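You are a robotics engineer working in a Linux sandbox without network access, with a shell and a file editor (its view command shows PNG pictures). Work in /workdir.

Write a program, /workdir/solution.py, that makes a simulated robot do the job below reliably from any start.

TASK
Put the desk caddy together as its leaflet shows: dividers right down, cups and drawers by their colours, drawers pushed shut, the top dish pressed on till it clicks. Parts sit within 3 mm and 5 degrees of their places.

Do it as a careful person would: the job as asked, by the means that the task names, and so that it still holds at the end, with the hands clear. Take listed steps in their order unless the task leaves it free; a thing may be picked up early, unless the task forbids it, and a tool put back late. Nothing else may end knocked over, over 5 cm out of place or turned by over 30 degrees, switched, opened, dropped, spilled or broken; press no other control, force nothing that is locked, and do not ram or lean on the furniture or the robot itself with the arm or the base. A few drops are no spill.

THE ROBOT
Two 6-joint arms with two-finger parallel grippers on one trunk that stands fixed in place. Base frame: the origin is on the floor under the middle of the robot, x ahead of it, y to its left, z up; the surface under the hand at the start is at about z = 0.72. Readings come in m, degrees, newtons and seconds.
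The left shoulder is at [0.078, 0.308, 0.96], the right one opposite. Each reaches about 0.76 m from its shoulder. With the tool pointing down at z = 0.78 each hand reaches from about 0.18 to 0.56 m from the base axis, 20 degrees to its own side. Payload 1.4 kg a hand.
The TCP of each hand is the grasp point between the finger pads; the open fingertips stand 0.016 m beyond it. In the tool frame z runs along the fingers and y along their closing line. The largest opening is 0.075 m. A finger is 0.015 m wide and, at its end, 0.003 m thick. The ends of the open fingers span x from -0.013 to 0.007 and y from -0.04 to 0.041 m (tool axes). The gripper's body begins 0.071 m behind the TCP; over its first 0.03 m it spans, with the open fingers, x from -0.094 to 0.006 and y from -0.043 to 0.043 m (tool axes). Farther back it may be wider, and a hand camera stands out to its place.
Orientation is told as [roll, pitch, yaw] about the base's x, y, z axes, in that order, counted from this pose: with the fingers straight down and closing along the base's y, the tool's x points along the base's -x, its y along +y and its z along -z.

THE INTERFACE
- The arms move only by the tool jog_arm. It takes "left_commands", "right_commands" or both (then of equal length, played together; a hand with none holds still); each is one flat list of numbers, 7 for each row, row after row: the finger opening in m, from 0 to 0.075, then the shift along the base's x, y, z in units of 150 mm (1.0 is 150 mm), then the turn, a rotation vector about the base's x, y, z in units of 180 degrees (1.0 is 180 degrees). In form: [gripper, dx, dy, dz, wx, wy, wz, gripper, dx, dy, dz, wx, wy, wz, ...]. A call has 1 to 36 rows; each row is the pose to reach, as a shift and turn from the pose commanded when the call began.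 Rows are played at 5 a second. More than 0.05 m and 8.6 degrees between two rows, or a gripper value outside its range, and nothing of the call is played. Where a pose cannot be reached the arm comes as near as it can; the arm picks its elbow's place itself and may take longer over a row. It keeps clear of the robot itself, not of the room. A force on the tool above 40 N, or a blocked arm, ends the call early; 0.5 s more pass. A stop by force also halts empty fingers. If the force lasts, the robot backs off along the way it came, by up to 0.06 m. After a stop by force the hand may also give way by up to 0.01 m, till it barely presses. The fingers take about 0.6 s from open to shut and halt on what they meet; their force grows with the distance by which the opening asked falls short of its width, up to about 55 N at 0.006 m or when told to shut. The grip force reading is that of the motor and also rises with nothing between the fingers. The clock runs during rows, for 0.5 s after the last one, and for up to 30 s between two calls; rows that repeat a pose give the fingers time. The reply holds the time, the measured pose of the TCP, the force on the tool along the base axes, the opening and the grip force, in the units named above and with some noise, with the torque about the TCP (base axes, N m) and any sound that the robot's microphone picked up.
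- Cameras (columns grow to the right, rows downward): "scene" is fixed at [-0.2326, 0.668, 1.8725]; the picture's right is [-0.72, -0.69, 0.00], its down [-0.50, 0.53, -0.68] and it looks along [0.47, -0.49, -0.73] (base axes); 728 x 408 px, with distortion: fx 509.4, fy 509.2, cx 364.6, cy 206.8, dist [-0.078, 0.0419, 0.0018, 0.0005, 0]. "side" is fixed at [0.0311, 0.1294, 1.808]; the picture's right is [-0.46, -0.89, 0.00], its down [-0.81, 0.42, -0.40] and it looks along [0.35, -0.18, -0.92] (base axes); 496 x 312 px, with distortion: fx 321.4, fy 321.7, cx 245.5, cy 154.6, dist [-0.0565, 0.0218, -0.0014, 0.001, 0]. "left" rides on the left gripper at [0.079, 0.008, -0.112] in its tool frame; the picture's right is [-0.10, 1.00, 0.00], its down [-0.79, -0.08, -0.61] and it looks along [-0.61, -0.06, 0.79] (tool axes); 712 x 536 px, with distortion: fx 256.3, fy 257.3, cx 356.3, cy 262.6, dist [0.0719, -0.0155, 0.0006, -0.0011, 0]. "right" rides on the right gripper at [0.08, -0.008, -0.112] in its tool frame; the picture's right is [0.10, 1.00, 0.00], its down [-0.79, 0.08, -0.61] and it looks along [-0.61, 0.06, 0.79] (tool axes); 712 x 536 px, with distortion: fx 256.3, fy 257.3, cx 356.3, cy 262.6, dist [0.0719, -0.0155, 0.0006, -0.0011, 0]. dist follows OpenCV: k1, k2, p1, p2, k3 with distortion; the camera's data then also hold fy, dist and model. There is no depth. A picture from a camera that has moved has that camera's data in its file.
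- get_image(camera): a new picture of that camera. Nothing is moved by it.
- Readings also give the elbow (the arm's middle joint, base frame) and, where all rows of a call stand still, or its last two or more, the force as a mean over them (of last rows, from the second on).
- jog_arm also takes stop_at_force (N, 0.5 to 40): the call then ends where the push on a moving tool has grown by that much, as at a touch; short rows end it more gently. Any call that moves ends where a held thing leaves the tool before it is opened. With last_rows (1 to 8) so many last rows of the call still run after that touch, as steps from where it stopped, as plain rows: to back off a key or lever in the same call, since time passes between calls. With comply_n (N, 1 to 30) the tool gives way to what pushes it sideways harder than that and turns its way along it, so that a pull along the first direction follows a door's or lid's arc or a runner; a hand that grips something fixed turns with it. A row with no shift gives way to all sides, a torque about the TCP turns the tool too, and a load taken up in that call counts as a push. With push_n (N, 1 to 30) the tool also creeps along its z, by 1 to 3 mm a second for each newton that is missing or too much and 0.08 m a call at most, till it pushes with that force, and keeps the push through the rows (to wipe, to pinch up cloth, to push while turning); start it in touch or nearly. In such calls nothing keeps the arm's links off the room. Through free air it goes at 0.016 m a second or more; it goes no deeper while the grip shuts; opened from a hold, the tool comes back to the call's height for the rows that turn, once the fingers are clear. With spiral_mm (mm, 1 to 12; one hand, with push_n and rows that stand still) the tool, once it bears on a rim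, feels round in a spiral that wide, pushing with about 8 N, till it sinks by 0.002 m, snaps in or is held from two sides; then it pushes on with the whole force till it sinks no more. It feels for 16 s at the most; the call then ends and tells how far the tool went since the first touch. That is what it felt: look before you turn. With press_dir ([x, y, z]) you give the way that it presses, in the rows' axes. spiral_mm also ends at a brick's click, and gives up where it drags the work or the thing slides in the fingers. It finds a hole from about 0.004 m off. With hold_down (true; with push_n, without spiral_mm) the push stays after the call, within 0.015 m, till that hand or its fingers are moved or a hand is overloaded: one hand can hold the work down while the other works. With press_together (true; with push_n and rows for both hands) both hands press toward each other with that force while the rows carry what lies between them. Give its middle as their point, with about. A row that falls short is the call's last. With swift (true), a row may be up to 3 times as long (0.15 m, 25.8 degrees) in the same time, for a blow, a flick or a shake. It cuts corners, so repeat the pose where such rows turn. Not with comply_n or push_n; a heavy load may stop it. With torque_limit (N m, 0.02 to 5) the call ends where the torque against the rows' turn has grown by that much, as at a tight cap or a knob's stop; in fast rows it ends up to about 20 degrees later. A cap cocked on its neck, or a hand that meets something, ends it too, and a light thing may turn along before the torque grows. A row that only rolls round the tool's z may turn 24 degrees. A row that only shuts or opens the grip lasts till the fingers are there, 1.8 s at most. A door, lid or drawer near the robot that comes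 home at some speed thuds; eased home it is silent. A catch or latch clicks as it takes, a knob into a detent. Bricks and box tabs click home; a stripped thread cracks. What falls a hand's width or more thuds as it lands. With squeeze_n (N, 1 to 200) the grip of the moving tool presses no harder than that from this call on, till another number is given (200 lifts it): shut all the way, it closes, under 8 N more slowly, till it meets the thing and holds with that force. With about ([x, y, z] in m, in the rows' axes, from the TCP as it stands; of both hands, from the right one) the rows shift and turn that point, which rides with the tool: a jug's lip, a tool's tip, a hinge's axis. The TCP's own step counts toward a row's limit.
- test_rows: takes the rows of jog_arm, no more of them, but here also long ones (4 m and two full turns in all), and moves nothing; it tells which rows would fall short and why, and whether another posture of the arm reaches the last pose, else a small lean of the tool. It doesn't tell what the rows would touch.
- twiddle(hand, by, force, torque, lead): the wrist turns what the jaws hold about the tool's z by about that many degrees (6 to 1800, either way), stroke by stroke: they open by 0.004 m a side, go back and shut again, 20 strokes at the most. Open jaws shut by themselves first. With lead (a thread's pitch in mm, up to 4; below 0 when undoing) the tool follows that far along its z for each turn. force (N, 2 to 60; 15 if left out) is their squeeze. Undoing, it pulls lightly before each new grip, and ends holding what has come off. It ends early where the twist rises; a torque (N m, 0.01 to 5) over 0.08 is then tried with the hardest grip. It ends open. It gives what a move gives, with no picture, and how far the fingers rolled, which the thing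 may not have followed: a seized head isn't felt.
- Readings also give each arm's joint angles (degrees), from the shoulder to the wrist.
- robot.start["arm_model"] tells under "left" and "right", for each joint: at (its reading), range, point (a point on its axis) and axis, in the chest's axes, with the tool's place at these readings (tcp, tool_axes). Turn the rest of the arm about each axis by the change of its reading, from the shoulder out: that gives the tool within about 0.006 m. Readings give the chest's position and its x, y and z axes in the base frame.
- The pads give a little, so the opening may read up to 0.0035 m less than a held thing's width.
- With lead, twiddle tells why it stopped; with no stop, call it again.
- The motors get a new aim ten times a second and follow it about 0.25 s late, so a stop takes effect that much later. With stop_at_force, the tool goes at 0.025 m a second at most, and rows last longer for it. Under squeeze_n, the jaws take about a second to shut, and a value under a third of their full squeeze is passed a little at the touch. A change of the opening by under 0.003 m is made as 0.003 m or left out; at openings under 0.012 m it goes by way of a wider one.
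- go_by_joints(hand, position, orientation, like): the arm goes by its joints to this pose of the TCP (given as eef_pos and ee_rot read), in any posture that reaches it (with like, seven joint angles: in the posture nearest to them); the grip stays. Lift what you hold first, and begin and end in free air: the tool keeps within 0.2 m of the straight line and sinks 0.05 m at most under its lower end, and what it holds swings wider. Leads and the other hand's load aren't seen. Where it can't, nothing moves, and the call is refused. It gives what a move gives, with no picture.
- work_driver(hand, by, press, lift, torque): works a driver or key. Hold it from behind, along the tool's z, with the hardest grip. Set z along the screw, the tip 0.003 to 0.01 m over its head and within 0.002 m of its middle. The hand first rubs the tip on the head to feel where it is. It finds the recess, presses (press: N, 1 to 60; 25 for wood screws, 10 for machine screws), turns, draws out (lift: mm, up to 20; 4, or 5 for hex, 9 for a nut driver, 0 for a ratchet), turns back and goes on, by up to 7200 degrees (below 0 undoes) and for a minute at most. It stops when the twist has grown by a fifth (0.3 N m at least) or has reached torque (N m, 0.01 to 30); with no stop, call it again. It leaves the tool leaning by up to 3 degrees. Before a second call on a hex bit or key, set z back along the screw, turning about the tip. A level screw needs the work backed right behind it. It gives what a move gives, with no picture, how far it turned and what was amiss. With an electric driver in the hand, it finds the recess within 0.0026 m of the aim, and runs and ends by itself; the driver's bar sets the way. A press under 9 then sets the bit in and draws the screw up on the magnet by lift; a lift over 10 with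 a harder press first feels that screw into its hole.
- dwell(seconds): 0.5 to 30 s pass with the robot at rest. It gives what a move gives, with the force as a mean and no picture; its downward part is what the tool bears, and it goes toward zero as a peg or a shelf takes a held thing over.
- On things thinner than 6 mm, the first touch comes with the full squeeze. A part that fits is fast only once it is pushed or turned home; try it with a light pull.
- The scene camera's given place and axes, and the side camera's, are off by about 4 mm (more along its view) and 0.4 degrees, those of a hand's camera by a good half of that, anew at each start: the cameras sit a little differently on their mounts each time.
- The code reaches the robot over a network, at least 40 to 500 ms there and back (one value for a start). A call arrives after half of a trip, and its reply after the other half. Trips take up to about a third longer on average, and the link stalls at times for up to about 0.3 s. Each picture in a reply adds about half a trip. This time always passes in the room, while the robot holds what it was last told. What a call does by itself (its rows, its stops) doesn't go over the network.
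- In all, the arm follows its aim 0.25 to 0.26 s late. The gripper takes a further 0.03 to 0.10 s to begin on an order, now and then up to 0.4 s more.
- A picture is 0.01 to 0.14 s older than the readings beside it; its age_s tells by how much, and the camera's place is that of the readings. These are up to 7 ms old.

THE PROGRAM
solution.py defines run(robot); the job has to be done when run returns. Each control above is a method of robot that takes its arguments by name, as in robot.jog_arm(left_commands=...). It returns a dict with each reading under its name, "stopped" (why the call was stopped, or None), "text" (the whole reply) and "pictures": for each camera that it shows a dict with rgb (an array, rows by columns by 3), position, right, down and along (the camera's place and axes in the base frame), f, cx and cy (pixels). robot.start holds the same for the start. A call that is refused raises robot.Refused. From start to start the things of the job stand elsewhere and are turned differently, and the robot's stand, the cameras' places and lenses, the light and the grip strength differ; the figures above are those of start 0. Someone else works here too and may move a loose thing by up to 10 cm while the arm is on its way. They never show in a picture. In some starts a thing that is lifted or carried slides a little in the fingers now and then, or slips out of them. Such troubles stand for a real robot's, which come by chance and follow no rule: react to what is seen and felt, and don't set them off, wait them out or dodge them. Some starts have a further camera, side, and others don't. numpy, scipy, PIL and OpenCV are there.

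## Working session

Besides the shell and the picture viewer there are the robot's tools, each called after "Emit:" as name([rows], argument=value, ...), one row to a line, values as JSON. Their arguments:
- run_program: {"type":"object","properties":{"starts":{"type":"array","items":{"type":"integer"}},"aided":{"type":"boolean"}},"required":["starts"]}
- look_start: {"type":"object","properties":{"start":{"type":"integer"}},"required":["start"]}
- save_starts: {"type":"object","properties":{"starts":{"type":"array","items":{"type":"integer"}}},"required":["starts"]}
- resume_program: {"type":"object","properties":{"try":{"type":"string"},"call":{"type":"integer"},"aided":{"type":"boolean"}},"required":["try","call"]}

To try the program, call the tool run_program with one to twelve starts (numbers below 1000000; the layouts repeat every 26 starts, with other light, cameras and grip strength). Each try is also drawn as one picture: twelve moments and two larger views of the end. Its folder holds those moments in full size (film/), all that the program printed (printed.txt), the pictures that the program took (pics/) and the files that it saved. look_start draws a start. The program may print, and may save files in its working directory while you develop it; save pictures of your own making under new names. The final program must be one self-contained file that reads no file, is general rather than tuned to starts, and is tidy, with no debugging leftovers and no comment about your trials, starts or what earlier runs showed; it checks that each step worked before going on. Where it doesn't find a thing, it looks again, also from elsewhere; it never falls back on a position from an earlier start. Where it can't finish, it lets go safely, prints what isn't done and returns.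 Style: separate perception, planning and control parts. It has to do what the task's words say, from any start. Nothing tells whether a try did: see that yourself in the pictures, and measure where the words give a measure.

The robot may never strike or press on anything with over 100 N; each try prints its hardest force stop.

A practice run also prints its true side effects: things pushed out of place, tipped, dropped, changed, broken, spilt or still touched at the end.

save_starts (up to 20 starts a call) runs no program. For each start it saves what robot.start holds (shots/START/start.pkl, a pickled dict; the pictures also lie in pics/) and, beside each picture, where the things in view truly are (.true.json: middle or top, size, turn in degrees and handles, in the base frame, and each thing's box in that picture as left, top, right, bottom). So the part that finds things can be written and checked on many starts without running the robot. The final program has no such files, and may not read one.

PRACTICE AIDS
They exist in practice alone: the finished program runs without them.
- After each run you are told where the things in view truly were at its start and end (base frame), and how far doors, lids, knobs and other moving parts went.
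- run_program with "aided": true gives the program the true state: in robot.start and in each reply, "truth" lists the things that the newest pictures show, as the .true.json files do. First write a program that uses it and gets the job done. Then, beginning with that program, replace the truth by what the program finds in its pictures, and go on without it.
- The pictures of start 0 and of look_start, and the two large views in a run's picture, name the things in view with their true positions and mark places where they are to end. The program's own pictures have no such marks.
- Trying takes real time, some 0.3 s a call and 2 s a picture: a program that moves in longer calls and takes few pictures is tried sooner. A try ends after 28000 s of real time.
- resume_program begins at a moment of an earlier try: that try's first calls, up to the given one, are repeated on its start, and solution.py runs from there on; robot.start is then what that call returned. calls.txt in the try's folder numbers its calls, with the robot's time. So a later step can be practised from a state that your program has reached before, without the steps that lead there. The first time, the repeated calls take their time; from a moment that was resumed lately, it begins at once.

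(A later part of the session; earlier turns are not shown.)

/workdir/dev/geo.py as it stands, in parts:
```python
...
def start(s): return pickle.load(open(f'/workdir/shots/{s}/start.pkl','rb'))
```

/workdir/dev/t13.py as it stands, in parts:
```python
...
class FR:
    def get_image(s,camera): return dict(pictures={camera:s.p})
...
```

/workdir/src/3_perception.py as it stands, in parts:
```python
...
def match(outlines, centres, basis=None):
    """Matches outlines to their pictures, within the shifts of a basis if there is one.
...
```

Emit:
run_program(starts=[1,5,12,3], aided=true)

```text
start 1: the program ran to its end; ended at 598 s after 381 calls; force stops 0; side effects: caddy pens is still touched; picture: runs/020_start1/film.png
truly, at the start (base frame, m): caddy body middle [0.514, -0.027, 0.77], turned -94.0 degrees; low long divider middle [0.573, -0.285, 0.751], turned -77.0 degrees; tall long divider middle [0.622, -0.274, 0.759], turned -77.0 degrees; sloped cross divider middle [0.475, -0.272, 0.762], turned -77.0 degrees; sloped cross divider middle [0.491, -0.34, 0.762], turned -77.0 degrees; blue pen cup middle [0.366, -0.286, 0.773], turned -77.0 degrees; pink clip cup middle [0.386, -0.374, 0.761], turned -77.0 degrees; red caddy drawer middle [0.384, 0.287, 0.737], turned -90.0 degrees; yellow caddy drawer middle [0.384, 0.201, 0.737], turned -90.0 degrees; green caddy drawer middle [0.539, 0.287, 0.737], turned -90.0 degrees; caddy top dish middle [0.542, 0.201, 0.735], turned -90.0 degrees; caddy drawers tray middle [0.46, 0.244, 0.725], turned -90.0 degrees; caddy dividers tray middle [0.495, -0.303, 0.729], turned -77.0 degrees; loose stack of plastic gloves middle [0.584, -0.548, 0.723], its own corners [[0.527, -0.481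, 0.722], [0.524, -0.614, 0.723], [0.664, -0.604, 0.723], [0.644, -0.473, 0.722]], 100% lying open
truly, at the end (base frame, m): caddy body middle [0.514, -0.026, 0.77], turned -95.0 degrees; low long divider middle [0.493, -0.053, 0.751], turned -95.0 degrees; tall long divider middle [0.531, -0.055, 0.759], turned -95.0 degrees; sloped cross divider middle [0.514, -0.025, 0.762], turned -92.0 degrees; sloped cross divider middle [0.51, -0.084, 0.762], turned -94.0 degrees; blue pen cup middle [0.304, -0.301, 0.981], turned -90.0 degrees; pink clip cup middle [0.38, -0.376, 0.761], turned -76.0 degrees; red caddy drawer middle [0.384, 0.287, 0.737], turned -90.0 degrees; yellow caddy drawer middle [0.384, 0.201, 0.737], turned -90.0 degrees; green caddy drawer middle [0.539, 0.287, 0.737], turned -90.0 degrees; caddy top dish middle [0.542, 0.201, 0.735], turned -90.0 degrees; caddy drawers tray middle [0.46, 0.244, 0.725], turned -90.0 degrees; caddy dividers tray middle [0.488, -0.303, 0.729], turned -77.0 degrees; packet of large gloves middle [0.611, 0.442, 0.723], its own corners [[0.498, 0.349, 0.721], [0.613, 0.355, 0.72], [0.613, 0.53, 0.72], [0.499, 0.534, 0.726]], 75% lying open; loose stack of plastic gloves middle [0.584, -0.548, 0.723], its own corners [[0.527, -0.481, 0.722], [0.524, -0.614, 0.723], [0.664, -0.604, 0.723], [0.644, -0.473, 0.722]], 100% lying open
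truly, parts that move: upper organiser drawer slides from 0 (shut) to 145 (open) mm: 0 at the start, 0 to 0 on the way, 0 at the end; lower organiser drawer slides from 0 (shut) to 145 (open) mm: 0 at the start, 0 to 0 on the way, 0 at the end
Setback: the blue cup or the body was not seen.
Setback: the blue cup or the body was not seen.
Setback: the blue cup or the body was not seen.
Not done: blue cup, pink cup, red drawer, yellow drawer, green drawer, top dish

start 5: the program ran to its end; ended at 676 s after 425 calls; force stops 0; side effects: caddy red is still touched; picture: runs/020_start5/film.png
truly, at the start (base frame, m): caddy body middle [0.513, -0.043, 0.77], turned -96.0 degrees; low long divider middle [0.584, -0.296, 0.751], turned -87.0 degrees; tall long divider middle [0.634, -0.293, 0.759], turned -87.0 degrees; sloped cross divider middle [0.49, -0.267, 0.762], turned -87.0 degrees; sloped cross divider middle [0.494, -0.336, 0.762], turned -87.0 degrees; blue pen cup middle [0.38, -0.263, 0.773], turned -87.0 degrees; pink clip cup middle [0.385, -0.353, 0.761], turned -87.0 degrees; red caddy drawer middle [0.394, 0.261, 0.737], turned -92.0 degrees; yellow caddy drawer middle [0.392, 0.175, 0.737], turned -92.0 degrees; green caddy drawer middle [0.549, 0.256, 0.737], turned -92.0 degrees; caddy top dish middle [0.55, 0.17, 0.735], turned -92.0 degrees; caddy drawers tray middle [0.469, 0.215, 0.725], turned -92.0 degrees; caddy dividers tray middle [0.504, -0.301, 0.729], turned -87.0 degrees
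truly, at the end (base frame, m): caddy body middle [0.514, -0.045, 0.77], turned -90.0 degrees; low long divider middle [0.495, -0.073, 0.751], turned -90.0 degrees; tall long divider middle [0.533, -0.073, 0.759], turned -90.0 degrees; sloped cross divider middle [0.514, -0.044, 0.762], turned -90.0 degrees; sloped cross divider middle [0.514, -0.103, 0.762], turned -89.0 degrees; blue pen cup middle [0.552, -0.072, 0.773], turned -90.0 degrees; pink clip cup middle [0.476, -0.074, 0.761], turned -90.0 degrees; red caddy drawer middle [0.374, 0.302, 0.939], turned -89.0 degrees; yellow caddy drawer middle [0.392, 0.175, 0.737], turned -92.0 degrees; green caddy drawer middle [0.549, 0.256, 0.737], turned -92.0 degrees; caddy top dish middle [0.55, 0.17, 0.735], turned -92.0 degrees; caddy dividers tray middle [0.498, -0.298, 0.729], turned -86.0 degrees; caddy drawers tray middle [0.469, 0.215, 0.725], turned -92.0 degrees; packet of large gloves middle [0.611, 0.442, 0.723], its own corners [[0.498, 0.349, 0.721], [0.613, 0.355, 0.72], [0.613, 0.53, 0.72], [0.499, 0.534, 0.726]], 75% lying open; loose stack of plastic gloves middle [0.584, -0.548, 0.723], its own corners [[0.527, -0.481, 0.722], [0.524, -0.614, 0.723], [0.664, -0.604, 0.723], [0.644, -0.473, 0.722]], 100% lying open
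truly, parts that move: upper organiser drawer slides from 0 (shut) to 145 (open) mm: 0 at the start, 0 to 0 on the way, 0 at the end; lower organiser drawer slides from 0 (shut) to 145 (open) mm: 0 at the start, 0 to 0 on the way, 0 at the end
Setback: the left arm stopped: out of reach.
Setback: the left arm stopped: out of reach.
Setback: the left arm stopped: out of reach.
Not done: red drawer, yellow drawer, green drawer, top dish

start 12: the program ran to its end; ended at 769 s after 465 calls; force stops 0; side effects: caddy cross0 is still touched; picture: runs/020_start12/film.png
truly, at the start (base frame, m): caddy body middle [0.565, -0.049, 0.77], turned -91.0 degrees; low long divider middle [0.572, -0.318, 0.751], turned -90.0 degrees; tall long divider middle [0.622, -0.318, 0.759], turned -90.0 degrees; sloped cross divider middle [0.481, -0.282, 0.762], turned -90.0 degrees; sloped cross divider middle [0.48, -0.352, 0.762], turned -90.0 degrees; blue pen cup middle [0.371, -0.272, 0.773], turned -90.0 degrees; pink clip cup middle [0.37, -0.362, 0.761], turned -90.0 degrees; red caddy drawer middle [0.393, 0.279, 0.737], turned -90.0 degrees; yellow caddy drawer middle [0.393, 0.193, 0.737], turned -90.0 degrees; green caddy drawer middle [0.548, 0.28, 0.737], turned -90.0 degrees; caddy top dish middle [0.551, 0.194, 0.735], turned -90.0 degrees; caddy dividers tray middle [0.492, -0.317, 0.729], turned -90.0 degrees; caddy drawers tray middle [0.469, 0.236, 0.725], turned -90.0 degrees; loose stack of plastic gloves middle [0.584, -0.548, 0.723], its own corners [[0.527, -0.481, 0.722], [0.524, -0.614, 0.723], [0.664, -0.604, 0.723], [0.644, -0.473, 0.722]], 100% lying open
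truly, at the end (base frame, m): caddy body middle [0.486, -0.071, 0.77], turned -92.0 degrees; low long divider middle [0.466, -0.099, 0.751], turned -92.0 degrees; tall long divider middle [0.503, -0.101, 0.759], turned -92.0 degrees; sloped cross divider middle [0.316, -0.308, 0.944], turned -91.0 degrees; sloped cross divider middle [0.473, -0.353, 0.762], turned -90.0 degrees; blue pen cup middle [0.364, -0.272, 0.773], turned -90.0 degrees; pink clip cup middle [0.364, -0.363, 0.761], turned -90.0 degrees; red caddy drawer middle [0.393, 0.279, 0.737], turned -90.0 degrees; yellow caddy drawer middle [0.393, 0.193, 0.737], turned -90.0 degrees; green caddy drawer middle [0.548, 0.28, 0.737], turned -90.0 degrees; caddy top dish middle [0.551, 0.194, 0.735], turned -90.0 degrees; caddy drawers tray middle [0.469, 0.236, 0.725], turned -90.0 degrees; caddy dividers tray middle [0.486, -0.318, 0.729], turned -90.0 degrees; packet of large gloves middle [0.611, 0.442, 0.723], its own corners [[0.498, 0.349, 0.721], [0.613, 0.355, 0.72], [0.613, 0.53, 0.72], [0.499, 0.534, 0.726]], 75% lying open; loose stack of plastic gloves middle [0.584, -0.548, 0.723], its own corners [[0.527, -0.481, 0.722], [0.524, -0.614, 0.723], [0.664, -0.604, 0.723], [0.644, -0.473, 0.722]], 100% lying open
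truly, parts that move: upper organiser drawer slides from 0 (shut) to 145 (open) mm: 0 at the start, 0 to 0 on the way, 0 at the end; lower organiser drawer slides from 0 (shut) to 145 (open) mm: 0 at the start, 0 to 0 on the way, 0 at the end
Setback: the left cross divider did not go in.
Setback: the left cross divider did not go in.
Setback: the left cross divider did not go in.
Not done: left cross divider, right cross divider, blue cup, pink cup, red drawer, yellow drawer, green drawer, top dish

start 3: the program ran to its end; ended at 779 s after 376 calls; force stops 0; side effects: caddy red on the floor; picture: runs/020_start3/film.png
truly, at the start (base frame, m): caddy body middle [0.526, -0.026, 0.77], turned -86.0 degrees; low long divider middle [0.564, -0.295, 0.751], turned -96.0 degrees; tall long divider middle [0.614, -0.3, 0.759], turned -96.0 degrees; sloped cross divider middle [0.476, -0.25, 0.762], turned -96.0 degrees; sloped cross divider middle [0.469, -0.32, 0.762], turned -96.0 degrees; blue pen cup middle [0.368, -0.229, 0.773], turned -96.0 degrees; pink clip cup middle [0.358, -0.319, 0.761], turned -96.0 degrees; red caddy drawer middle [0.374, 0.269, 0.737], turned -92.0 degrees; yellow caddy drawer middle [0.371, 0.183, 0.737], turned -92.0 degrees; green caddy drawer middle [0.529, 0.262, 0.737], turned -92.0 degrees; caddy top dish middle [0.528, 0.176, 0.735], turned -92.0 degrees; caddy drawers tray middle [0.448, 0.223, 0.725], turned -92.0 degrees; packet of large gloves middle [0.611, 0.442, 0.723], its own corners [[0.498, 0.349, 0.721], [0.613, 0.355, 0.72], [0.613, 0.53, 0.72], [0.499, 0.534, 0.726]], 75% lying open; caddy dividers tray middle [0.484, -0.286, 0.729], turned -96.0 degrees; loose stack of plastic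 gloves middle [0.584, -0.548, 0.723], its own corners [[0.527, -0.481, 0.722], [0.524, -0.614, 0.723], [0.664, -0.604, 0.723], [0.644, -0.473, 0.722]], 100% lying open
truly, at the end (base frame, m): caddy body middle [0.525, -0.026, 0.77], turned -85.0 degrees; low long divider middle [0.508, -0.055, 0.751], turned -85.0 degrees; tall long divider middle [0.545, -0.052, 0.759], turned -85.0 degrees; sloped cross divider middle [0.524, -0.024, 0.762], turned -85.0 degrees; sloped cross divider middle [0.529, -0.083, 0.762], turned -85.0 degrees; blue pen cup middle [0.565, -0.051, 0.773], turned -83.0 degrees; pink clip cup middle [0.487, -0.055, 0.761], turned -85.0 degrees; red caddy drawer middle [0.496, 0.731, 0.013], turned -112.0 degrees; yellow caddy drawer middle [0.371, 0.183, 0.737], turned -92.0 degrees; green caddy drawer middle [0.529, 0.262, 0.737], turned -92.0 degrees; caddy top dish middle [0.528, 0.176, 0.735], turned -92.0 degrees; caddy drawers tray middle [0.448, 0.223, 0.725], turned -92.0 degrees; caddy dividers tray middle [0.482, -0.286, 0.729], turned -96.0 degrees; packet of large gloves middle [0.611, 0.442, 0.723], its own corners [[0.498, 0.349, 0.721], [0.613, 0.355, 0.72], [0.613, 0.53, 0.72], [0.499, 0.534, 0.726]], 75% lying open; loose stack of plastic gloves middle [0.584, -0.548, 0.723], its own corners [[0.527, -0.481, 0.722], [0.524, -0.614, 0.723], [0.664, -0.604, 0.723], [0.644, -0.473, 0.722]], 100% lying open
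truly, parts that move: upper organiser drawer slides from 0 (shut) to 145 (open) mm: 0 at the start, 0 to 0 on the way, 0 at the end; lower organiser drawer slides from 0 (shut) to 145 (open) mm: 0 at the start, 0 to 0 on the way, 0 at the end
Setback: the fingers met something near the low long divider.
Setback: the red drawer is not where it was.
Setback: the left arm stopped: stopped in row 8 (left hand): the held thing left the tool; the commanded pose is now the measured one.
Setback: the red drawer is not where it was.
Not done: red drawer, yellow drawer, green drawer, top dish
```

```bash
cd /workdir; cat > dev/lg.sh <<'E'
#!/bin/bash
# lg.sh RUN FROM TO [pattern]: compact log between calls
f=$(ls -d /workdir/runs/$1* | head -1)/dev.txt
sed -E 's/^([ 0-9.]+)(\[[0-9]+ [0-9]+s\])/\2 (\1)/' $f | awk -v a=${2:-0} -v b=${3:-99999} '{ if (match($0,/^\[[0-9]+/)) n=substr($0,2,RLENGTH-1)+0; if (n>=a && n<=b) print }' | sed -E 's/ [0-9]+s\]/]/; s/ +/ /g; s/\[ /[/g; s/ \]/]/g; s/-0\. /0 /g; s/\. / /g; s/\.\]/]/g; s/ tilt 0$//' | grep -E "${4:-.}" | cut -c1-${W:-220}
E
chmod +x dev/lg.sh; dev/lg.sh 020_start3 44 400
```

```text
[44] body [519.6 -24.8 720 0 0 -85.4] 1.3 [509 -29.8 720 0 0 -90] 0.0
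[45] grasp low long divider lean 0 tilt 18.0 ease 31.2
[48] look divider=0.50/216 low lon=0.79/122
[50] look divider=0.51/208 low lon=0.81/173
[52] look divider=0.48/210 low lon=0.82/208 moved [0.1 -1.6 0.1 -1.8 0 0.1]
[54] look divider=0.33/113 low lon=0.62/138
[59] SETBACK the fingers met something near the low long divider
[64] look body=0.68/46
[67] discover body True [518.2 -27 720 0 0 -85.6]
[69] look divider=0.56/178
[70] look divider=0.56/178 low lon=0.67/103
[70] body [518.2 -27 720 0 0 -85.6] 1.1 [509 -32 720 0 0 -90] 0.0
[71] grasp low long divider lean 0 tilt 18.0 ease 27.2
[74] look divider=0.51/219 low lon=0.82/119
[76] look divider=0.52/211 low lon=0.85/208
[78] look divider=0.50/214 low lon=0.81/218 moved [0.1 -1.3 0.1 -1.5 0 -0]
[80] look divider=0.34/114 low lon=0.60/134
[86] gripped 2.0 [-1.3 -2 -3.8 0 0 -0]
[90] look body=0.73/603 low lon=0.59/143 moved [-0.5 1 -5.8 0.2 -0.4 -0.3] body [-1.3 0.7 0.2] | [7.1 -3.5 98.9 -0.4 -1 -0.4] true [7 -3.5 99] yaw 0 tilt 1
[93] look body=0.73/596 low lon=0.52/146 | [4 0.3 63.5 0.3 -0.5 0.1] true [4.2 -0.3 63] yaw 1
[95] ( 1.5 0.6) way [-2 0 50] [1.1 -0.8 -0.1 -0.1 -0.3 0.1]
[96] way [-1 0 38] [0.7 -0.5 3.9 0 -0.1 -0.1]
[97] way [-0.4 0 26] [0.1 0 15.4 0.4 0 -0.2]
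[100] look body=0.72/577 low lon=0.51/142 | [-0.2 -1.3 49.6 0.2 0 -0] true [0.1 -2 49] yaw 1
[105] ( 1.6 1.9 2.0 1.4 0.4) way [-0.9 0 36.4] [0.7 1.8 1.7 0.4 0.1 -0]
[106] way [-0.4 0 24.4] [-0.9 1.1 0.9 0.4 0.2 0.1]
[107] way [-0.2 0 12.4] [-0.5 0.7 1.7 0.2 -0.1 0]
[108] way [0 0 0.4] [0.3 0.7 1.7 0 -0.1 -0.1]
[109] way [0 0 -3] [0.4 1.3 2.5 0.2 -0.1 -0.2]
[110] bottom [1.1 0.8 -1.7 0.1 -0.2 -0.1]
[115] look body=0.72/553 low lon=0.40/201 moved [-0.1 -1.2 0 -0.9 0 -0] | [-0.1 -1.2 0 -0.9 0 -0] true [0.2 -0.1 0] yaw 1
[115] SEATED? low long divider 1.2 0.9 true [0.2 -0.1 0] yaw 1
[115] body [518.9 -25.1 720 0 0 -85.3] 1.2 [509 -30.1 720 0 0 -90] 0.0
[115] grasp tall long divider lean 4 tilt 32.0 ease 9.2
[118] look divider=0.50/205 tall lo=0.79/109
[120] look divider=0.48/214 tall lo=0.78/119
[122] look divider=0.45/253 tall lo=0.79/150
[124] look divider=0.43/213 tall lo=0.75/130
[126] gripped 2.0 [4.5 0.9 7.8 0 0 0]
[130] look body=0.70/610 tall lo=0.66/128 moved [-1.1 0.5 7.9 -0.2 0.3 -0.3] body [-0.5 0.9 0.1] | [7.5 -5 108.3 -0.2 -0.3 -0.5] true [7.5 -5.5 108] yaw 0
[133] look body=0.74/564 tall lo=0.64/136 | [4.8 0.8 72.7 -0.2 -0.2 -0.3] true [4 0.8 73] yaw 0
[135] ( 1.9 0.9) way [-2 0 61.5] [0.7 0.6 2.5 0.1 -0.4 -0.1]
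[136] way [-1 0 49.5] [0.9 -0.1 -4.8 0 -0.4 -0.1]
[137] way [-0.4 0 37.5] [1 0.6 -3.4 0.1 -0.1 0]
[138] way [-0.3 0 25.5] [-0.1 0.1 0.6 0.1 -0.1 0.1]
[139] way [-0.2 0 13.5] [0.1 0.4 0.6 0.1 -0.1 0]
[140] way [0 0 1.5] [0.8 0.4 0.7 0.1 -0.1 -0.1]
[141] way [0 0 -3] [-0.2 0.2 2.2 0.1 0 -0.1]
[142] bottom [0.7 0 -1.4 0.1 -0.2 -0.2]
[147] look body=0.71/591 tall lo=0.44/128 | [-0.1 0.7 -0.4 0.3 0 -0] true [-0.8 -0.3 0] yaw 0
[147] SEATED? tall long divider 0.8 0.3 true [-0.8 -0.3 0] yaw 0
[147] body [518.7 -24.5 720 0 0 -85.1] 1.2 [509 -29.5 720 0 0 -90] 0.0
[147] grasp left cross divider lean 0 tilt 18.0 ease 63.1
[150] look divider=0.55/260 left cr=0.76/116 moved [-1.3 -0.1 0.2 0 1 0.5]
[152] look divider=0.57/257 left cr=0.81/168 moved [-1 0.1 0.1 0 1 0.1]
[154] look divider=0.59/236 left cr=0.82/169 moved [-1.2 -0.1 0.1 0 1.2 0.3]
[156] look divider=0.57/202 left cr=0.78/155 moved [-2.3 0 0 0 2.2 0.9]
[157] gripped 2.0 [0.5 -1.2 1 0 0 0]
[161] look body=0.72/966 left cr=0.60/103 moved [1 -0.4 -2.7 -0.8 -0.3 -0.6] | [1.3 -4.7 102.5 -1.3 -0.7 -0.3] true [-0.4 -4.9 102] yaw 0 tilt 2
[164] look body=0.71/1032 left cr=0.59/106 moved [-0.2 -0.8 0 -0.5 0.3 0] | [0.9 -5.3 75.5 -1.1 -0.2 -0.1] true [0.6 -5 75] yaw 0 tilt 1
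[168] ( 1.4 1.6 1.8 0.8) way [0 -2.5 68] [0.7 -1 -4.3 -0.4 -0.2 -0.1]
[169] way [0 0.1 56] [-0.2 -2.6 -2 -0.4 -0.2 0]
[170] way [0 1.5 44] [0.1 -0.8 -0.5 -0.2 -0.2 -0.2]
[171] way [0 0.7 32] [0.1 -0.1 0.3 0 -0.2 -0.2]
[172] way [0 0 20] [0.4 -0.6 0 -0.1 -0.2 -0.2]
[173] way [0 0 8] [0.8 -0.5 0.9 0 -0.2 -0.2]
[174] way [0 0 -3] [0.1 -0.3 2.3 0 -0.2 -0.2]
[175] bottom [0.2 -1.2 -1.9 -0.2 -0.1 -0.1]
[180] look body=0.68/1125 left cr=0.67/98 | [-0.3 -0.1 0.1 -0.1 0.2 0.2] true [0 0.1 0] yaw 0
[180] SEATED? left cross divider 0.4 0.3 true [0 0.1 0] yaw 0
[180] body [518.6 -24.3 720 0 0 -85.1] 1.2 [509 -29.3 720 0 0 -90] 0.0
[180] grasp right cross divider lean 0 tilt 18.0 ease 59.8
[183] look divider=0.57/282 right c=0.78/153 moved [-0.8 0.3 0.3 0 0.5 0.6]
[185] look divider=0.57/281 right c=0.77/164
[187] look divider=0.58/265 right c=0.78/175 moved [-1.1 -0.1 0 0 1.4 0.3]
[189] look divider=0.62/272 right c=0.61/184 moved [-2.3 0 -0.1 0.1 2.3 0.6]
[190] gripped 2.0 [0.5 -1.2 0.5 0 0 0]
[194] look body=0.73/1022 right c=0.62/97 moved [0.7 1.2 1.2 0.8 0.1 -0.4] | [0.2 -1.9 110 0.6 -0.1 -0.5] true [-59 0.1 0] yaw 0
[197] look body=0.71/1004 right c=0.57/117 | [0.4 -4.1 79.9 -0.3 -0.4 -0.5] true [-59 0.1 0] yaw 0
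[198] ( 0.9) way [0 -2.5 68] [0.9 -1.9 -1.2 -0.3 -0.2 -0.1]
[199] way [0 0.1 56] [2 -2.7 -3.4 -0.6 -0.5 0.2]
[200] way [0 1.5 44] [0.8 -0.2 0.7 -0.1 -0.3 -0.2]
[201] way [0 0.7 32] [0.6 -0.6 -0.6 -0.1 -0.3 -0.2]
[202] way [0 0 20] [0.4 0.1 1.4 0.1 -0.2 -0.1]
[203] way [0 0 8] [0.8 0.3 -0.8 0.1 -0.2 -0.2]
[204] way [0 0 -3] [0.3 0.6 2.8 -0.1 -0.1 -0]
[205] bottom [0.2 -0.2 -1.2 -0.4 -0.2 0]
[210] look body=0.69/1004 right c=0.66/99 | [-0.2 0.2 -0.2 -0.4 -0.5 0.5] true [-0.8 0 0] yaw 0
[210] SEATED? right cross divider 0.4 0.8 true [-0.8 0 0] yaw 0
[210] body [518.5 -24.3 720 0 0 -85.1] 1.2 [509 -29.3 720 0 0 -90] 0.0
[210] grasp blue cup lean 0 tilt 30.0 ease 27.8
[213] look divider=0.57/236 blue cu=0.49/111 moved [1.5 1.9 -1.4 0.4 -1.1 -1.1]
[215] look divider=0.56/236 blue cu=0.50/114 moved [-0.6 1.7 -1.3 0.3 0.3 -0.3]
[217] look divider=0.61/277 blue cu=0.46/115 moved [-1.1 2.3 -0.2 0.3 0.7 0.5]
[219] look divider=0.57/401 blue cu=0.39/138 moved [0.5 0.4 1.4 0.8 -0.3 -1.5]
[221] gripped 54.0 [-0.7 -0.1 -0.7 0 0 -0]
[225] look body=0.71/649 blue cu=0.50/163 moved [0.3 2.8 -6 0.1 0 -0.6] | [1 0.4 98.8 -0.5 -0.3 -0.6] true [0.7 -3.1 100] yaw -1 tilt 3
[228] look body=0.72/665 blue cu=0.46/173 | [1.6 -2.4 75.2 -1 -0.7 -0.7] true [0.5 -5.1 76] yaw -1 tilt 3
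[232] ( 2.3 3.2 2.0 1.0) way [0 0 70] [0.6 -0.7 -2.4 -0.4 0 -0]
[233] way [0 0 58] [-1.7 5.5 8.6 1.2 0.3 -0.1]
[236] look body=0.71/657 blue cu=0.47/167 moved [0.5 -4.9 0.7 -2.8 -0.3 -0.3] | [-2 0.2 77.6 -1.7 0 -0.2] true [-2.2 -1.9 79] yaw 0 tilt 4
[242] ( 1.7 1.2 1.2 1.1 1.1 1.1) way [0 0 61.6] [-1.1 3.1 6.3 0.7 0.1 0]
[243] way [0 0 49.6] [-4.9 16.2 15.4 3 1.1 -0.1]
[246] look body=0.73/625 blue cu=0.15/163 | [-5.2 15.6 72.9 2.6 1.1 -0.1] true [-2.8 2.2 75] yaw 1 tilt 8
[248] look body=0.73/620 blue cu=0.38/161 moved [1.3 -7.3 3.9 -1.9 -0.3 -0.1] | [-4 8.2 76.5 0.7 0.9 -0.2] true [-2.8 2.2 75] yaw 1 tilt 8
[254] ( 6.9 2.2 1.8 1.7 1.6 1.6) way [0 0 60] [-4.5 12.8 8 2.4 0.7 0]
[257] look body=0.73/612 blue cu=0.32/162 moved [0.1 -6.4 -2.8 -4.5 -0.2 0.1] | [-3.1 5.2 77.2 -2.6 0.3 0.1] true [-2.8 2.2 79] yaw 1 tilt 9
[259] look body=0.71/611 blue cu=0.42/149 moved [0.8 -4.7 0.9 -4.6 -0.7 -0.8] | [-2.2 0.3 78.6 -6.9 -0.4 -0.7] true [-2.8 2.2 79] yaw 1 tilt 9
[265] ( 2.8 3.2 2.9 3.2 1.5 0.7) way [0 0 70] [1.9 -1.5 -2.2 -0.4 -0.3 0]
[266] way [0 0 58] [-1.1 5.8 9.4 0.9 0.4 -0.1]
[269] look body=0.71/615 blue cu=0.45/145 moved [0.4 -0.8 -0.4 -0.7 -0.1 -1] | [-1 0.9 70.5 -0.6 -0.1 -0.9] true [-1.3 -2.9 72] yaw 2 tilt 2
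[275] ( 1.0 2.0 2.1 2.6 1.5 2.7) way [0 0 62.4] [-1.3 3.4 4.7 0.7 0.1 0.1]
[276] way [0 0 50.4] [-1.5 4.8 3.1 0.6 0.2 0]
[277] way [0 0 38.4] [-1.6 3.9 3.1 0.6 0.2 -0.1]
[278] way [0 0 26.4] [-1.1 3.9 2.9 0.7 0.3 -0.1]
[279] way [0 0 14.4] [-1.6 3.7 4.6 0.7 0.3 -0]
[280] way [0 0 2.4] [-1.5 3.5 3.2 0.7 0.3 -0.1]
[281] way [0 0 -3] [-0.7 3.4 4 0.6 0.3 -0.2]
[282] bottom [-0.6 1.3 -3.5 0.2 0.1 -0]
[287] look body=0.67/640 blue cu=0.49/129 moved [0.1 1.1 -0.8 0.4 -0.3 0.8] | [0.1 1.1 -0.8 0.4 -0.3 0.8] true [-0.1 -1 0] yaw 2
[287] SEATED? blue cup 1.4 0.9 true [-0.1 -1 0] yaw 2
[287] body [518.3 -24.3 720 0 0 -85.2] 1.1 [509 -29.3 720 0 0 -90] 0.0
[287] grasp pink cup lean 0 tilt 14.0 ease 38.1
[290] look divider=0.58/380 pink cu=0.69/103
[292] look divider=0.56/367 pink cu=0.67/107
[294] look divider=0.60/319 pink cu=0.62/110
[296] look divider=0.60/268 pink cu=0.57/133 moved [0.6 2.6 -1.3 0.9 -0.7 -0.5]
[298] gripped 53.5 [0.4 0.3 -0.3 0 0 0]
[302] look body=0.69/823 pink cu=0.46/135 moved [1.3 -2.5 2.2 -0.9 0.2 0.5] | [1.9 -1.9 111.9 -1.3 -0.1 0.6] true [-1 -2.9 112] yaw 0 tilt 2
[305] look body=0.67/812 pink cu=0.44/156 | [0.9 -1.6 57.2 -0.1 -0.3 -0.1] true [-1 -2.9 58] yaw -1 tilt 1
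[307] ( 1.5 0.4) way [0 0 51] [0.9 -1.1 -1.1 -0.3 0 0.1]
[308] way [0 0 39] [0.1 -0.7 0.1 -0.1 -0.2 0.1]
[309] way [0 0 27] [0.2 -0.2 0.3 0 0 -0.1]
[310] way [0 0 15] [-0.3 -0.6 1.2 0.1 0 -0.1]
[311] way [0 0 3] [0.2 0.8 0.5 0 0 -0.2]
[312] way [0 0 -3] [-0.7 0.5 1.6 0.2 0.1 0.2]
[313] bottom [-1.1 -0.5 -2 0 0.2 0.2]
[318] look body=0.66/843 pink cu=0.45/136 moved [-0.7 -0.5 -0.7 0.1 -1 -0.5] | [-0.7 -0.5 -0.7 0.1 -1 -0.5] true [-2.9 -1.7 0] yaw 0
[318] SEATED? pink cup 1.1 1.1 true [-2.9 -1.7 0] yaw 0
[318] body [518 -24.2 720 0 0 -85.2] 1.1 [509 -29.2 720 0 0 -90] 0.0
[320] grasp red drawer lean 0 tilt 30.0 ease 13.1
[323] look drawers=0.58/422 red dra=0.75/152 moved [-0.1 -1.3 -0.3 0.1 -0.1 -0]
[325] look drawers=0.53/428 red dra=0.06/148
[325] SETBACK the red drawer is not where it was
[330] look body=0.65/246
[333] look drawers=0.51/205
[334] look drawers=0.53/205 red dra=0.47/95 moved [19 -7.6 0 0 0 0.3]
[335] seek red drawer True [347.3 255.9 724 0 0 -92.1]
[335] body [519.2 -23.2 720 0 0 -85.6] 1.3 [509 -28.2 720 0 0 -90] 0.0
[336] grasp red drawer lean 0 tilt 22.0 ease -3.7
[339] look drawers=0.56/259 red dra=0.68/180 moved [1.4 0.8 -0.1 0.1 -0.1 -0]
[341] look drawers=0.55/257 red dra=0.67/160
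[343] look drawers=0.51/295 red dra=0.62/172
[345] look drawers=0.47/330 red dra=0.59/169
[348] gripped 52.2 [-8.1 0.3 3.7 0 0 -0]
[350] REPLY stopped in row 8 (left hand): the held thing left the tool; the commanded pose is now the measured one ['stopped in row 8 (left hand): the held thing left the tool; the commanded pose is now the measured one'
[350] SETBACK the left arm stopped: stopped in row 8 (left hand): the held thing left the tool; the commanded pose is now the measured one
[351] REPLY None ['heard: thud'] [-0.1, -0.2, -0.8] 68.5
[356] look body=0.65/214
[359] look drawers=0.59/206
[360] seek red drawer False [375.1 217.9 851.7 -1 -0.1 -90.2]
[362] look drawers=0.55/157
[363] seek red drawer False [375.1 217.9 851.7 -1 -0.1 -90.2]
[365] look drawers=0.57/177
[366] seek red drawer False [375.1 217.9 851.7 -1 -0.1 -90.2]
[368] look drawers=0.64/245
[369] seek red drawer True [244.5 230.1 724 0 0 177.7]
[369] body [517.9 -23.4 720 0 0 -85.5] 1.8 [509 -33.4 720 0 0 -90] 0.0
[371] grasp red drawer lean 0 tilt 30.0 ease 13.8
[374] look drawers=0.42/141 red dra=0.19/122
[374] SETBACK the red drawer is not where it was
[376] END cpu 70.5
```

```bash
cd /workdir; d=runs/020_start3; sed -n '54,60p;124,127p;345,356p' $d/calls.txt | cut -c1-330; ls $d/film
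```

```text
54 139.2 s get_image
55 141.5 s jog_arm
56 143.3 s jog_arm
57 145.1 s jog_arm
58 146.7 s jog_arm
59 148.6 s jog_arm
60 150.1 s jog_arm
124 276.6 s get_image
125 278.8 s jog_arm
126 281.1 s jog_arm
127 284.2 s jog_arm
345 700.1 s get_image
346 702.2 s jog_arm
347 704.0 s jog_arm
348 706.9 s jog_arm
349 709.6 s jog_arm
350 712.0 s jog_arm
351 713.6 s jog_arm
352 715.1 s jog_arm
353 716.6 s jog_arm
354 718.1 s jog_arm
355 720.2 s jog_arm
356 720.5 s get_image
00_0s.png
01_28s.png
02_69s.png
03_92s.png
04_139s.png
05_179s.png
06_252s.png
07_313s.png
08_437s.png
09_539s.png
10_704s.png
11_779s.png
```

View /workdir/runs/020_start3/film.png

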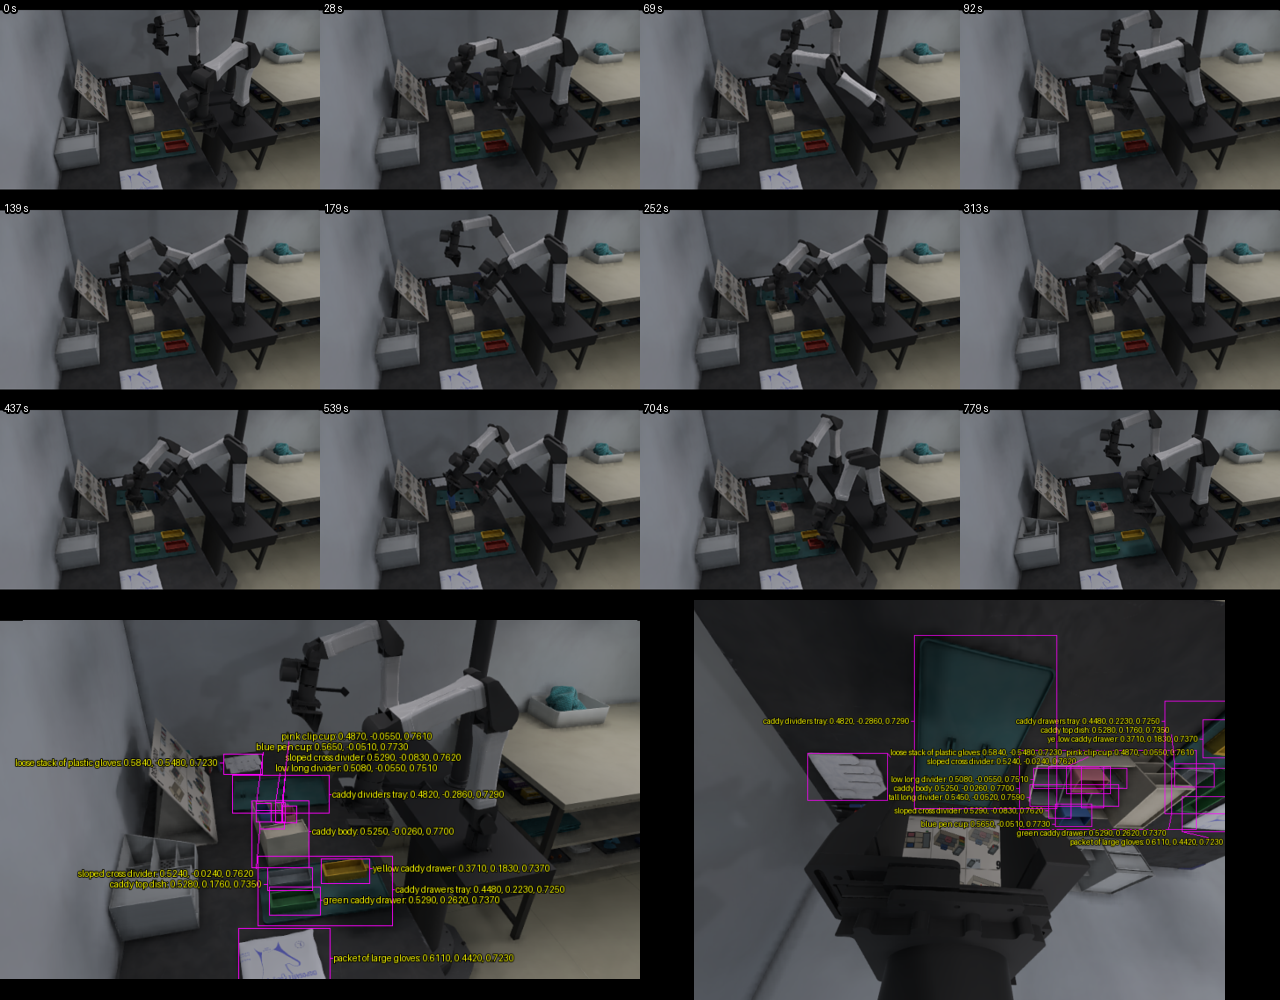

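```bash
cd /workdir; cat > solution.py <<'E'
def run(robot):
    def show(r):
        print(r['t'], r['left_eef_pos'], r['left_ee_rot'], r['left_opening'], r['left_grip_force'], [(t['centre'], t.get('yaw'), t.get('tilt')) for t in r.get('truth') or [] if t['name'].startswith('red')])
    print(robot.start['text'][:300]); show(robot.start)
    for i in range(4):
        show(robot.get_image(camera='left' if i % 2 == 0 else 'scene'))
    r = robot.dwell(seconds=1); print(r['text'][:100]); show(r)
    show(robot.get_image(camera='scene'))
E
dev/lg.sh 020_start5 330 430 | cut -c1-200; dev/lg.sh 020_start1 300 400 | cut -c1-200
```

```text
[331] look body=0.59/852 pink cu=0.42/167 moved [-0.8 -7.7 2.4 -2.7 0.3 0.1] | [-1.2 -8.2 38.7 -2.6 0.3 0.4] true [-0.5 -7.3 39] yaw 0 tilt 4
[335] ( 6.7 3.0 2.5 0.4) way [0 0 29.4] [1.8 -2.1 -1.5 -0.2 -0.1 -0.1]
[336] way [0 0 17.4] [2.1 -2.3 -0.9 -0.4 -0.2 -0]
[337] way [0 0 5.4] [1.6 -1.9 -0.6 -0.4 -0.2 -0]
[338] way [0 0 -3] [0.4 -0.4 2.3 0 0.1 -0]
[339] bottom [-0.3 -0.6 -1.6 -0.1 0.3 0]
[344] look body=0.59/957 pink cu=0.42/147 | [0.7 0.7 -0.2 -0.1 0.2 -0.4] true [1.5 0.7 0] yaw -1
[344] SEATED? pink cup 1.0 0.5 true [1.5 0.7 0] yaw -1
[344] body [511.1 -43.1 720 0 0 -90.8] 0.1 [509 -43.1 720 0 0 -90] 0.0
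[346] grasp red drawer lean 0 tilt 30.0 ease 18.8
[349] look drawers=0.65/399 red dra=0.75/155 moved [-0.1 -1.4 0 0.4 0 0]
[351] look drawers=0.59/436 red dra=0.77/143
[353] look drawers=0.52/395 red dra=0.71/142
[355] look drawers=0.47/343 red dra=0.61/142
[357] gripped 52.4 [1.1 0.7 0.8 0 0 -0]
[361] look body=0.62/521 red dra=0.50/181 moved [0.4 2 0.5 0.1 -0.5 0.3] | [-2.1 -122.8 106.5 -0.8 -0.1 0] true [-3 -121.5 106] yaw -1
[364] look body=0.62/469 red dra=0.53/205 body [0.1 -0.8 0.2] | [-3.3 -130.3 13.5 -0.3 0.7 -0.5] true [-3 -130.5 13] yaw -1 tilt 1
[367] look body=0.62/461 red dra=0.54/204 body [-0.8 0.6 0] | [-0.8 -127.3 0 -0.7 0.9 -0.2] true [-1 -126.5 -1] yaw 0
[374] ( 1.7 1.5 2.9 1.1 1.0) look body=0.62/475 red dra=0.55/205 | [-1.4 -112.3 -0.7 0.1 -0.2 -0.3] true [-1 -112.5 -1] yaw 0 tilt 1
[374] way [0 -110 0.5] [-1.4 -2.3 -1.2 0.1 -0.2 -0.3]
[377] look body=0.64/484 red dra=0.53/162 | [-0.6 -100.5 -0.2 0.4 0 0] true [-1 -99.5 0] yaw 0
[377] way [0 -98 0.5] [-0.6 -2.5 -0.7 0.4 0 0]
[380] look body=0.64/480 red dra=0.50/152 | [-0.1 -88.3 0.1 0.1 0.1 0.2] true [0 -86.5 0] yaw 0
[380] way [0 -86 0.5] [-0.1 -2.3 -0.4 0.1 0.1 0.2]
[383] look body=0.65/470 red dra=0.48/150 | [0.1 -76.4 1.1 0.2 0.3 -0.1] true [-1 -74.5 1] yaw 0
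[383] way [0 -74 0.5] [0.1 -2.4 0.6 0.2 0.3 -0.1]
[386] look body=0.64/469 red dra=0.47/149 | [-0.1 -65.1 0.7 0.3 0 -0.2] true [-1 -63.5 0] yaw 0 tilt 1
[386] way [0 -63 0.5] [-0.1 -2.1 0.2 0.3 0 -0.2]
[386] bottom [-0.1 -65.1 0.7 0.3 0 -0.2]
[391] look body=0.62/646 red dra=0.62/181 moved [0 -1.7 0.1 1 0 0.5] | [0.3 -66.6 0.4 1.2 0 0.3] true [-1 -64.5 0] yaw 0 tilt 1
[393] REPLY None ['left hand out of reach, approached as far as the arm can: row 3 (row 3: the arm would meet the other arm; short by 0.021 m and 6.0 degrees)'] [2.1, -1.4, -0.5] 0.0
[393] SETBACK the left arm stopped: out of reach
[399] look body=0.58/384
[399] body [510.9 -43.2 720 0 0 -90.7] 0.1 [509 -43.2 720 0 0 -90] 0.0
[399] grasp red drawer lean 0 tilt 30.0 ease 54.4
[402] look body=0.60/409 red dra=0.66/121 body [-1 0.2 0.1] | [0.3 -66.5 0.3 1.7 0 0.5] true [-1 -64.5 0] yaw 0 tilt 1
[404] look body=0.61/389 red dra=0.67/117 | [0.3 -66.2 0.2 1.9 -0.1 0.5] true [-1 -64.5 0] yaw 0 tilt 1
[406] look body=0.63/295 red dra=0.58/122 | [0.2 -65.9 0.2 2.1 -0.1 0.6] true [-1 -64.5 0] yaw 0 tilt 1
[411] look body=0.69/175 red dra=0.50/137 | [0.3 -65.3 -0.1 2.4 0 0.2] true [-1 -64.5 0] yaw 0 tilt 1
[417] gripped 52.4 [-2.5 -1 -2.9 0 0 -0]
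[419] REPLY None ['left hand out of reach, approached as far as the arm can: row 1 (row 1: the arm would meet the other arm; short by 0.012 m and 0.0 degrees)'] [0.7, -0.3, -1.9] 52.4
[419] SETBACK the left arm stopped: out of reach
[423] REPLY None ['left hand out of reach, approached as far as the arm can: row 1 (row 1: the arm would meet the other arm; short by 0.014 m and 1.0 degrees)'] [1.1, 0.7, -1.2] 52.4
[423] SETBACK the left arm stopped: out of reach
[425] END cpu 55.9
[302] look body=0.61/541 blue cu=0.53/84 moved [0.4 -2.8 -3.8 0.6 -0.2 -1.3] | [-1 0.5 65.1 1.7 0.4 -1.1] true [-0.9 1.9 66] yaw 4 tilt 16
[308] ( 2.5 3.2 3.6 2.7 2.0 1.7) way [0 0 62.3] [-1.8 2.8 6.1 1 0.6 -0.1]
[309] way [0 0 50.3] [-5.4 7.6 11.3 1.7 1.4 0.1]
[312] look body=0.60/555 blue cu=0.47/116 moved [2.6 1.2 1.6 -0.8 -1.6 0.1] | [-2.3 6.6 65.2 0.2 -0.5 0] true [-3.9 1.6 70] yaw 6 tilt 26
[318] ( 5.7 2.0 1.2 1.5 1.1 1.1) way [0 0 56.5] [-1.8 1.1 6.2 0.9 0.5 0.1]
[319] way [0 0 44.5] [-4.7 8.9 13.6 2.2 1.3 -0.1]
[322] look body=0.62/553 blue cu=0.53/109 moved [1.8 -0.5 1.9 -2.5 -0.5 -0.4] | [1.3 4.7 76.3 -1.3 0.3 -0.8] true [-0.5 -3.1 81] yaw 5 tilt 29
[328] ( 4.0 2.4 2.8 1.5 1.2 0.9) way [0 0 70] [2 -2.8 -2.5 -0.5 -0.3 0.1]
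[329] way [0 0 58] [-0.4 3.8 5.5 1.2 0.5 -0.4]
[330] way [0 0 46] [-5.1 9.8 14.2 2.5 1.2 -0.4]
[333] look body=0.63/506 blue cu=0.47/72 moved [1.1 -2.1 -1 0.4 -1.3 0.1] | [-1.5 7.9 61.9 2.6 -0.2 -0.5] true [-3.5 -3.4 69] yaw 6 tilt 28
[336] ( 8.0 1.2 0.7) way [0 0 55.2] [-2.5 3.4 7.2 1.2 0.5 0]
[339] look body=0.63/527 blue cu=0.43/75 moved [0.2 0.2 -2.1 0.1 -0.2 -0.2] body [0.8 0.4 -0.1] | [-2.8 0.9 62.9 0.7 0.1 -0] true [-4 -8.5 72] yaw 6 tilt 30
[345] ( 1.8 3.2 3.6 1.0 1.8 2.0) way [0 0 57.4] [-1.8 2.5 2.7 0.6 0.4 0.2]
[346] way [0 0 45.4] [-4.2 8.6 11.6 2.1 1.2 -0.3]
[349] look body=0.58/557 blue cu=0.52/107 moved [1 4.8 2.9 -2.3 0.2 -1.4] | [0.1 10.2 78.4 -1.1 1 -1.7] true [-1.4 -4.2 85] yaw 6 tilt 30
[355] ( 9.2 1.7 3.2 1.6 1.6 1.8) way [0 0 70] [2.9 -3 -3.5 -0.6 -0.4 0.1]
[356] way [0 0 58] [1.4 -3.3 -1.4 -0.2 -0.2 0.1]
[357] way [0 0 46] [3 -1.8 -1.2 -0.2 0 -0.1]
[358] way [0 0 34] [1.8 -2.5 -1.7 -0.3 -0.4 0.2]
[359] way [0 0 22] [0 0.2 1.3 0.2 -0.2 -0.3]
[360] way [0 0 10] [-1 3.6 7.7 1 0.6 -0.2]
[363] look body=0.58/464 blue cu=0.21/34 | [0.1 2.9 22 1.3 0.7 0.3] true [0.3 -24.1 46] yaw 7 tilt 54
[365] look body=0.58/466 blue cu=0.19/34 | [0.1 2.8 22 1.2 0.7 0.2] true [0.3 -24.1 46] yaw 7 tilt 54
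[367] look body=0.59/463 blue cu=0.22/36 | [0.1 2.9 22.1 1.4 0.7 0.4] true [0.3 -24.1 46] yaw 7 tilt 54
[367] SETBACK the blue cup or the body was not seen
[372] look body=0.57/375
[372] body [521.4 -30.2 720 0 0 -95.4] 1.8 [509 -35.2 720 0 0 -90] 0.0
[375] look body=0.65/539 blue cu=0.29/79 | [2.4 -2.6 106.6 -0.5 -0.6 -0.1] true [2.7 -27.9 131] yaw 8 tilt 55
[377] look body=0.65/540 blue cu=0.33/75 | [2.4 -2.1 106.6 -0.5 -0.7 0.2] true [2.7 -27.9 131] yaw 8 tilt 55
[379] look body=0.65/541 blue cu=0.32/72 moved [-0.2 0.2 1 1.2 0.3 -0.1] | [2.3 -1.9 107.6 0.7 -0.3 0.1] true [2.7 -27.9 131] yaw 8 tilt 55
[379] SETBACK the blue cup or the body was not seen
[381] END cpu 52.6
```

Emit:
resume_program(try="020_start3", call=350, aided=true)

```text
start 3: the program crashed; ended at 713 s after 1 calls; force stops 0; side effects: caddy red on the floor; picture: runs/021_start3/film.png
truly, at the start (base frame, m): caddy body middle [0.526, -0.026, 0.77], turned -86.0 degrees; low long divider middle [0.564, -0.295, 0.751], turned -96.0 degrees; tall long divider middle [0.614, -0.3, 0.759], turned -96.0 degrees; sloped cross divider middle [0.476, -0.25, 0.762], turned -96.0 degrees; sloped cross divider middle [0.469, -0.32, 0.762], turned -96.0 degrees; blue pen cup middle [0.368, -0.229, 0.773], turned -96.0 degrees; pink clip cup middle [0.358, -0.319, 0.761], turned -96.0 degrees; red caddy drawer middle [0.374, 0.269, 0.737], turned -92.0 degrees; yellow caddy drawer middle [0.371, 0.183, 0.737], turned -92.0 degrees; green caddy drawer middle [0.529, 0.262, 0.737], turned -92.0 degrees; caddy top dish middle [0.528, 0.176, 0.735], turned -92.0 degrees; caddy drawers tray middle [0.448, 0.223, 0.725], turned -92.0 degrees; packet of large gloves middle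 [0.611, 0.442, 0.723], its own corners [[0.498, 0.349, 0.721], [0.613, 0.355, 0.72], [0.613, 0.53, 0.72], [0.499, 0.534, 0.726]], 75% lying open; caddy dividers tray middle [0.484, -0.286, 0.729], turned -96.0 degrees; loose stack of plastic gloves middle [0.584, -0.548, 0.723], its own corners [[0.527, -0.481, 0.722], [0.524, -0.614, 0.723], [0.664, -0.604, 0.723], [0.644, -0.473, 0.722]], 100% lying open
truly, at the end (base frame, m): caddy body middle [0.525, -0.026, 0.77], turned -85.0 degrees; low long divider middle [0.508, -0.055, 0.751], turned -85.0 degrees; tall long divider middle [0.545, -0.052, 0.759], turned -85.0 degrees; sloped cross divider middle [0.524, -0.024, 0.762], turned -85.0 degrees; sloped cross divider middle [0.529, -0.083, 0.762], turned -85.0 degrees; blue pen cup middle [0.565, -0.051, 0.773], turned -83.0 degrees; pink clip cup middle [0.487, -0.055, 0.761], turned -85.0 degrees; red caddy drawer middle [0.475, 0.699, 0.048], turned -76.0 degrees; yellow caddy drawer middle [0.371, 0.183, 0.737], turned -92.0 degrees; green caddy drawer middle [0.529, 0.262, 0.737], turned -92.0 degrees; caddy top dish middle [0.528, 0.176, 0.735], turned -92.0 degrees; caddy drawers tray middle [0.448, 0.223, 0.725], turned -92.0 degrees; caddy dividers tray middle [0.482, -0.286, 0.729], turned -96.0 degrees; packet of large gloves middle [0.611, 0.442, 0.723], its own corners [[0.498, 0.349, 0.721], [0.613, 0.355, 0.72], [0.613, 0.53, 0.72], [0.499, 0.534, 0.726]], 75% lying open
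truly, parts that move: upper organiser drawer slides from 0 (shut) to 145 (open) mm: 0 at the start, 0 to 0 on the way, 0 at the end; lower organiser drawer slides from 0 (shut) to 145 (open) mm: 0 at the start, 0 to 0 on the way, 0 at the end
t: 712.0
left_eef_pos: [0.3391, 0.2116, 0.877]
left_ee_rot: [-3.3, -22.8, 1.5]
left_ft_force: [-1.6, -0.2, -1.3]
left_torque: [-0.02, 0.0, 0.02]
left_opening: 0.0372
left_grip_force: 0.0
left_joint angles: [17.3, -1.9, 0.0, 131.1, 28.2, 94.1, 17.4]
left_elbow: [0.0709, 0.2969, 1.224]
right_eef_pos: 
712.0 [0.3391, 0.2116, 0.877] [-3.3, -22.8, 1.5] 0.0372 0.0 [([0.194, 0.269, 0.611], -101.0, 144)]
Traceback (most recent call last):
  File "solution.py", line 6, in run
    show(robot.get_image(camera='left' if i % 2 == 0 else 'scene'))
    ~~~~^^^^^^^^^^^^^^^^^^^^^^^^^^^^^^^^^^^^^^^^^^^^^^^^^^^^^^^^^^^
  File "solution.py", line 3, in show
    print(r['t'], r['left_eef_pos'], r['left_ee_rot'], r['left_opening'], r['left_grip_force'], [(t['centre'], t.get('yaw'), t.get('tilt')) for t in r.get('truth') or [] if t['name'].startswith('red')])
          ~^^^^^
KeyError: 't'
```

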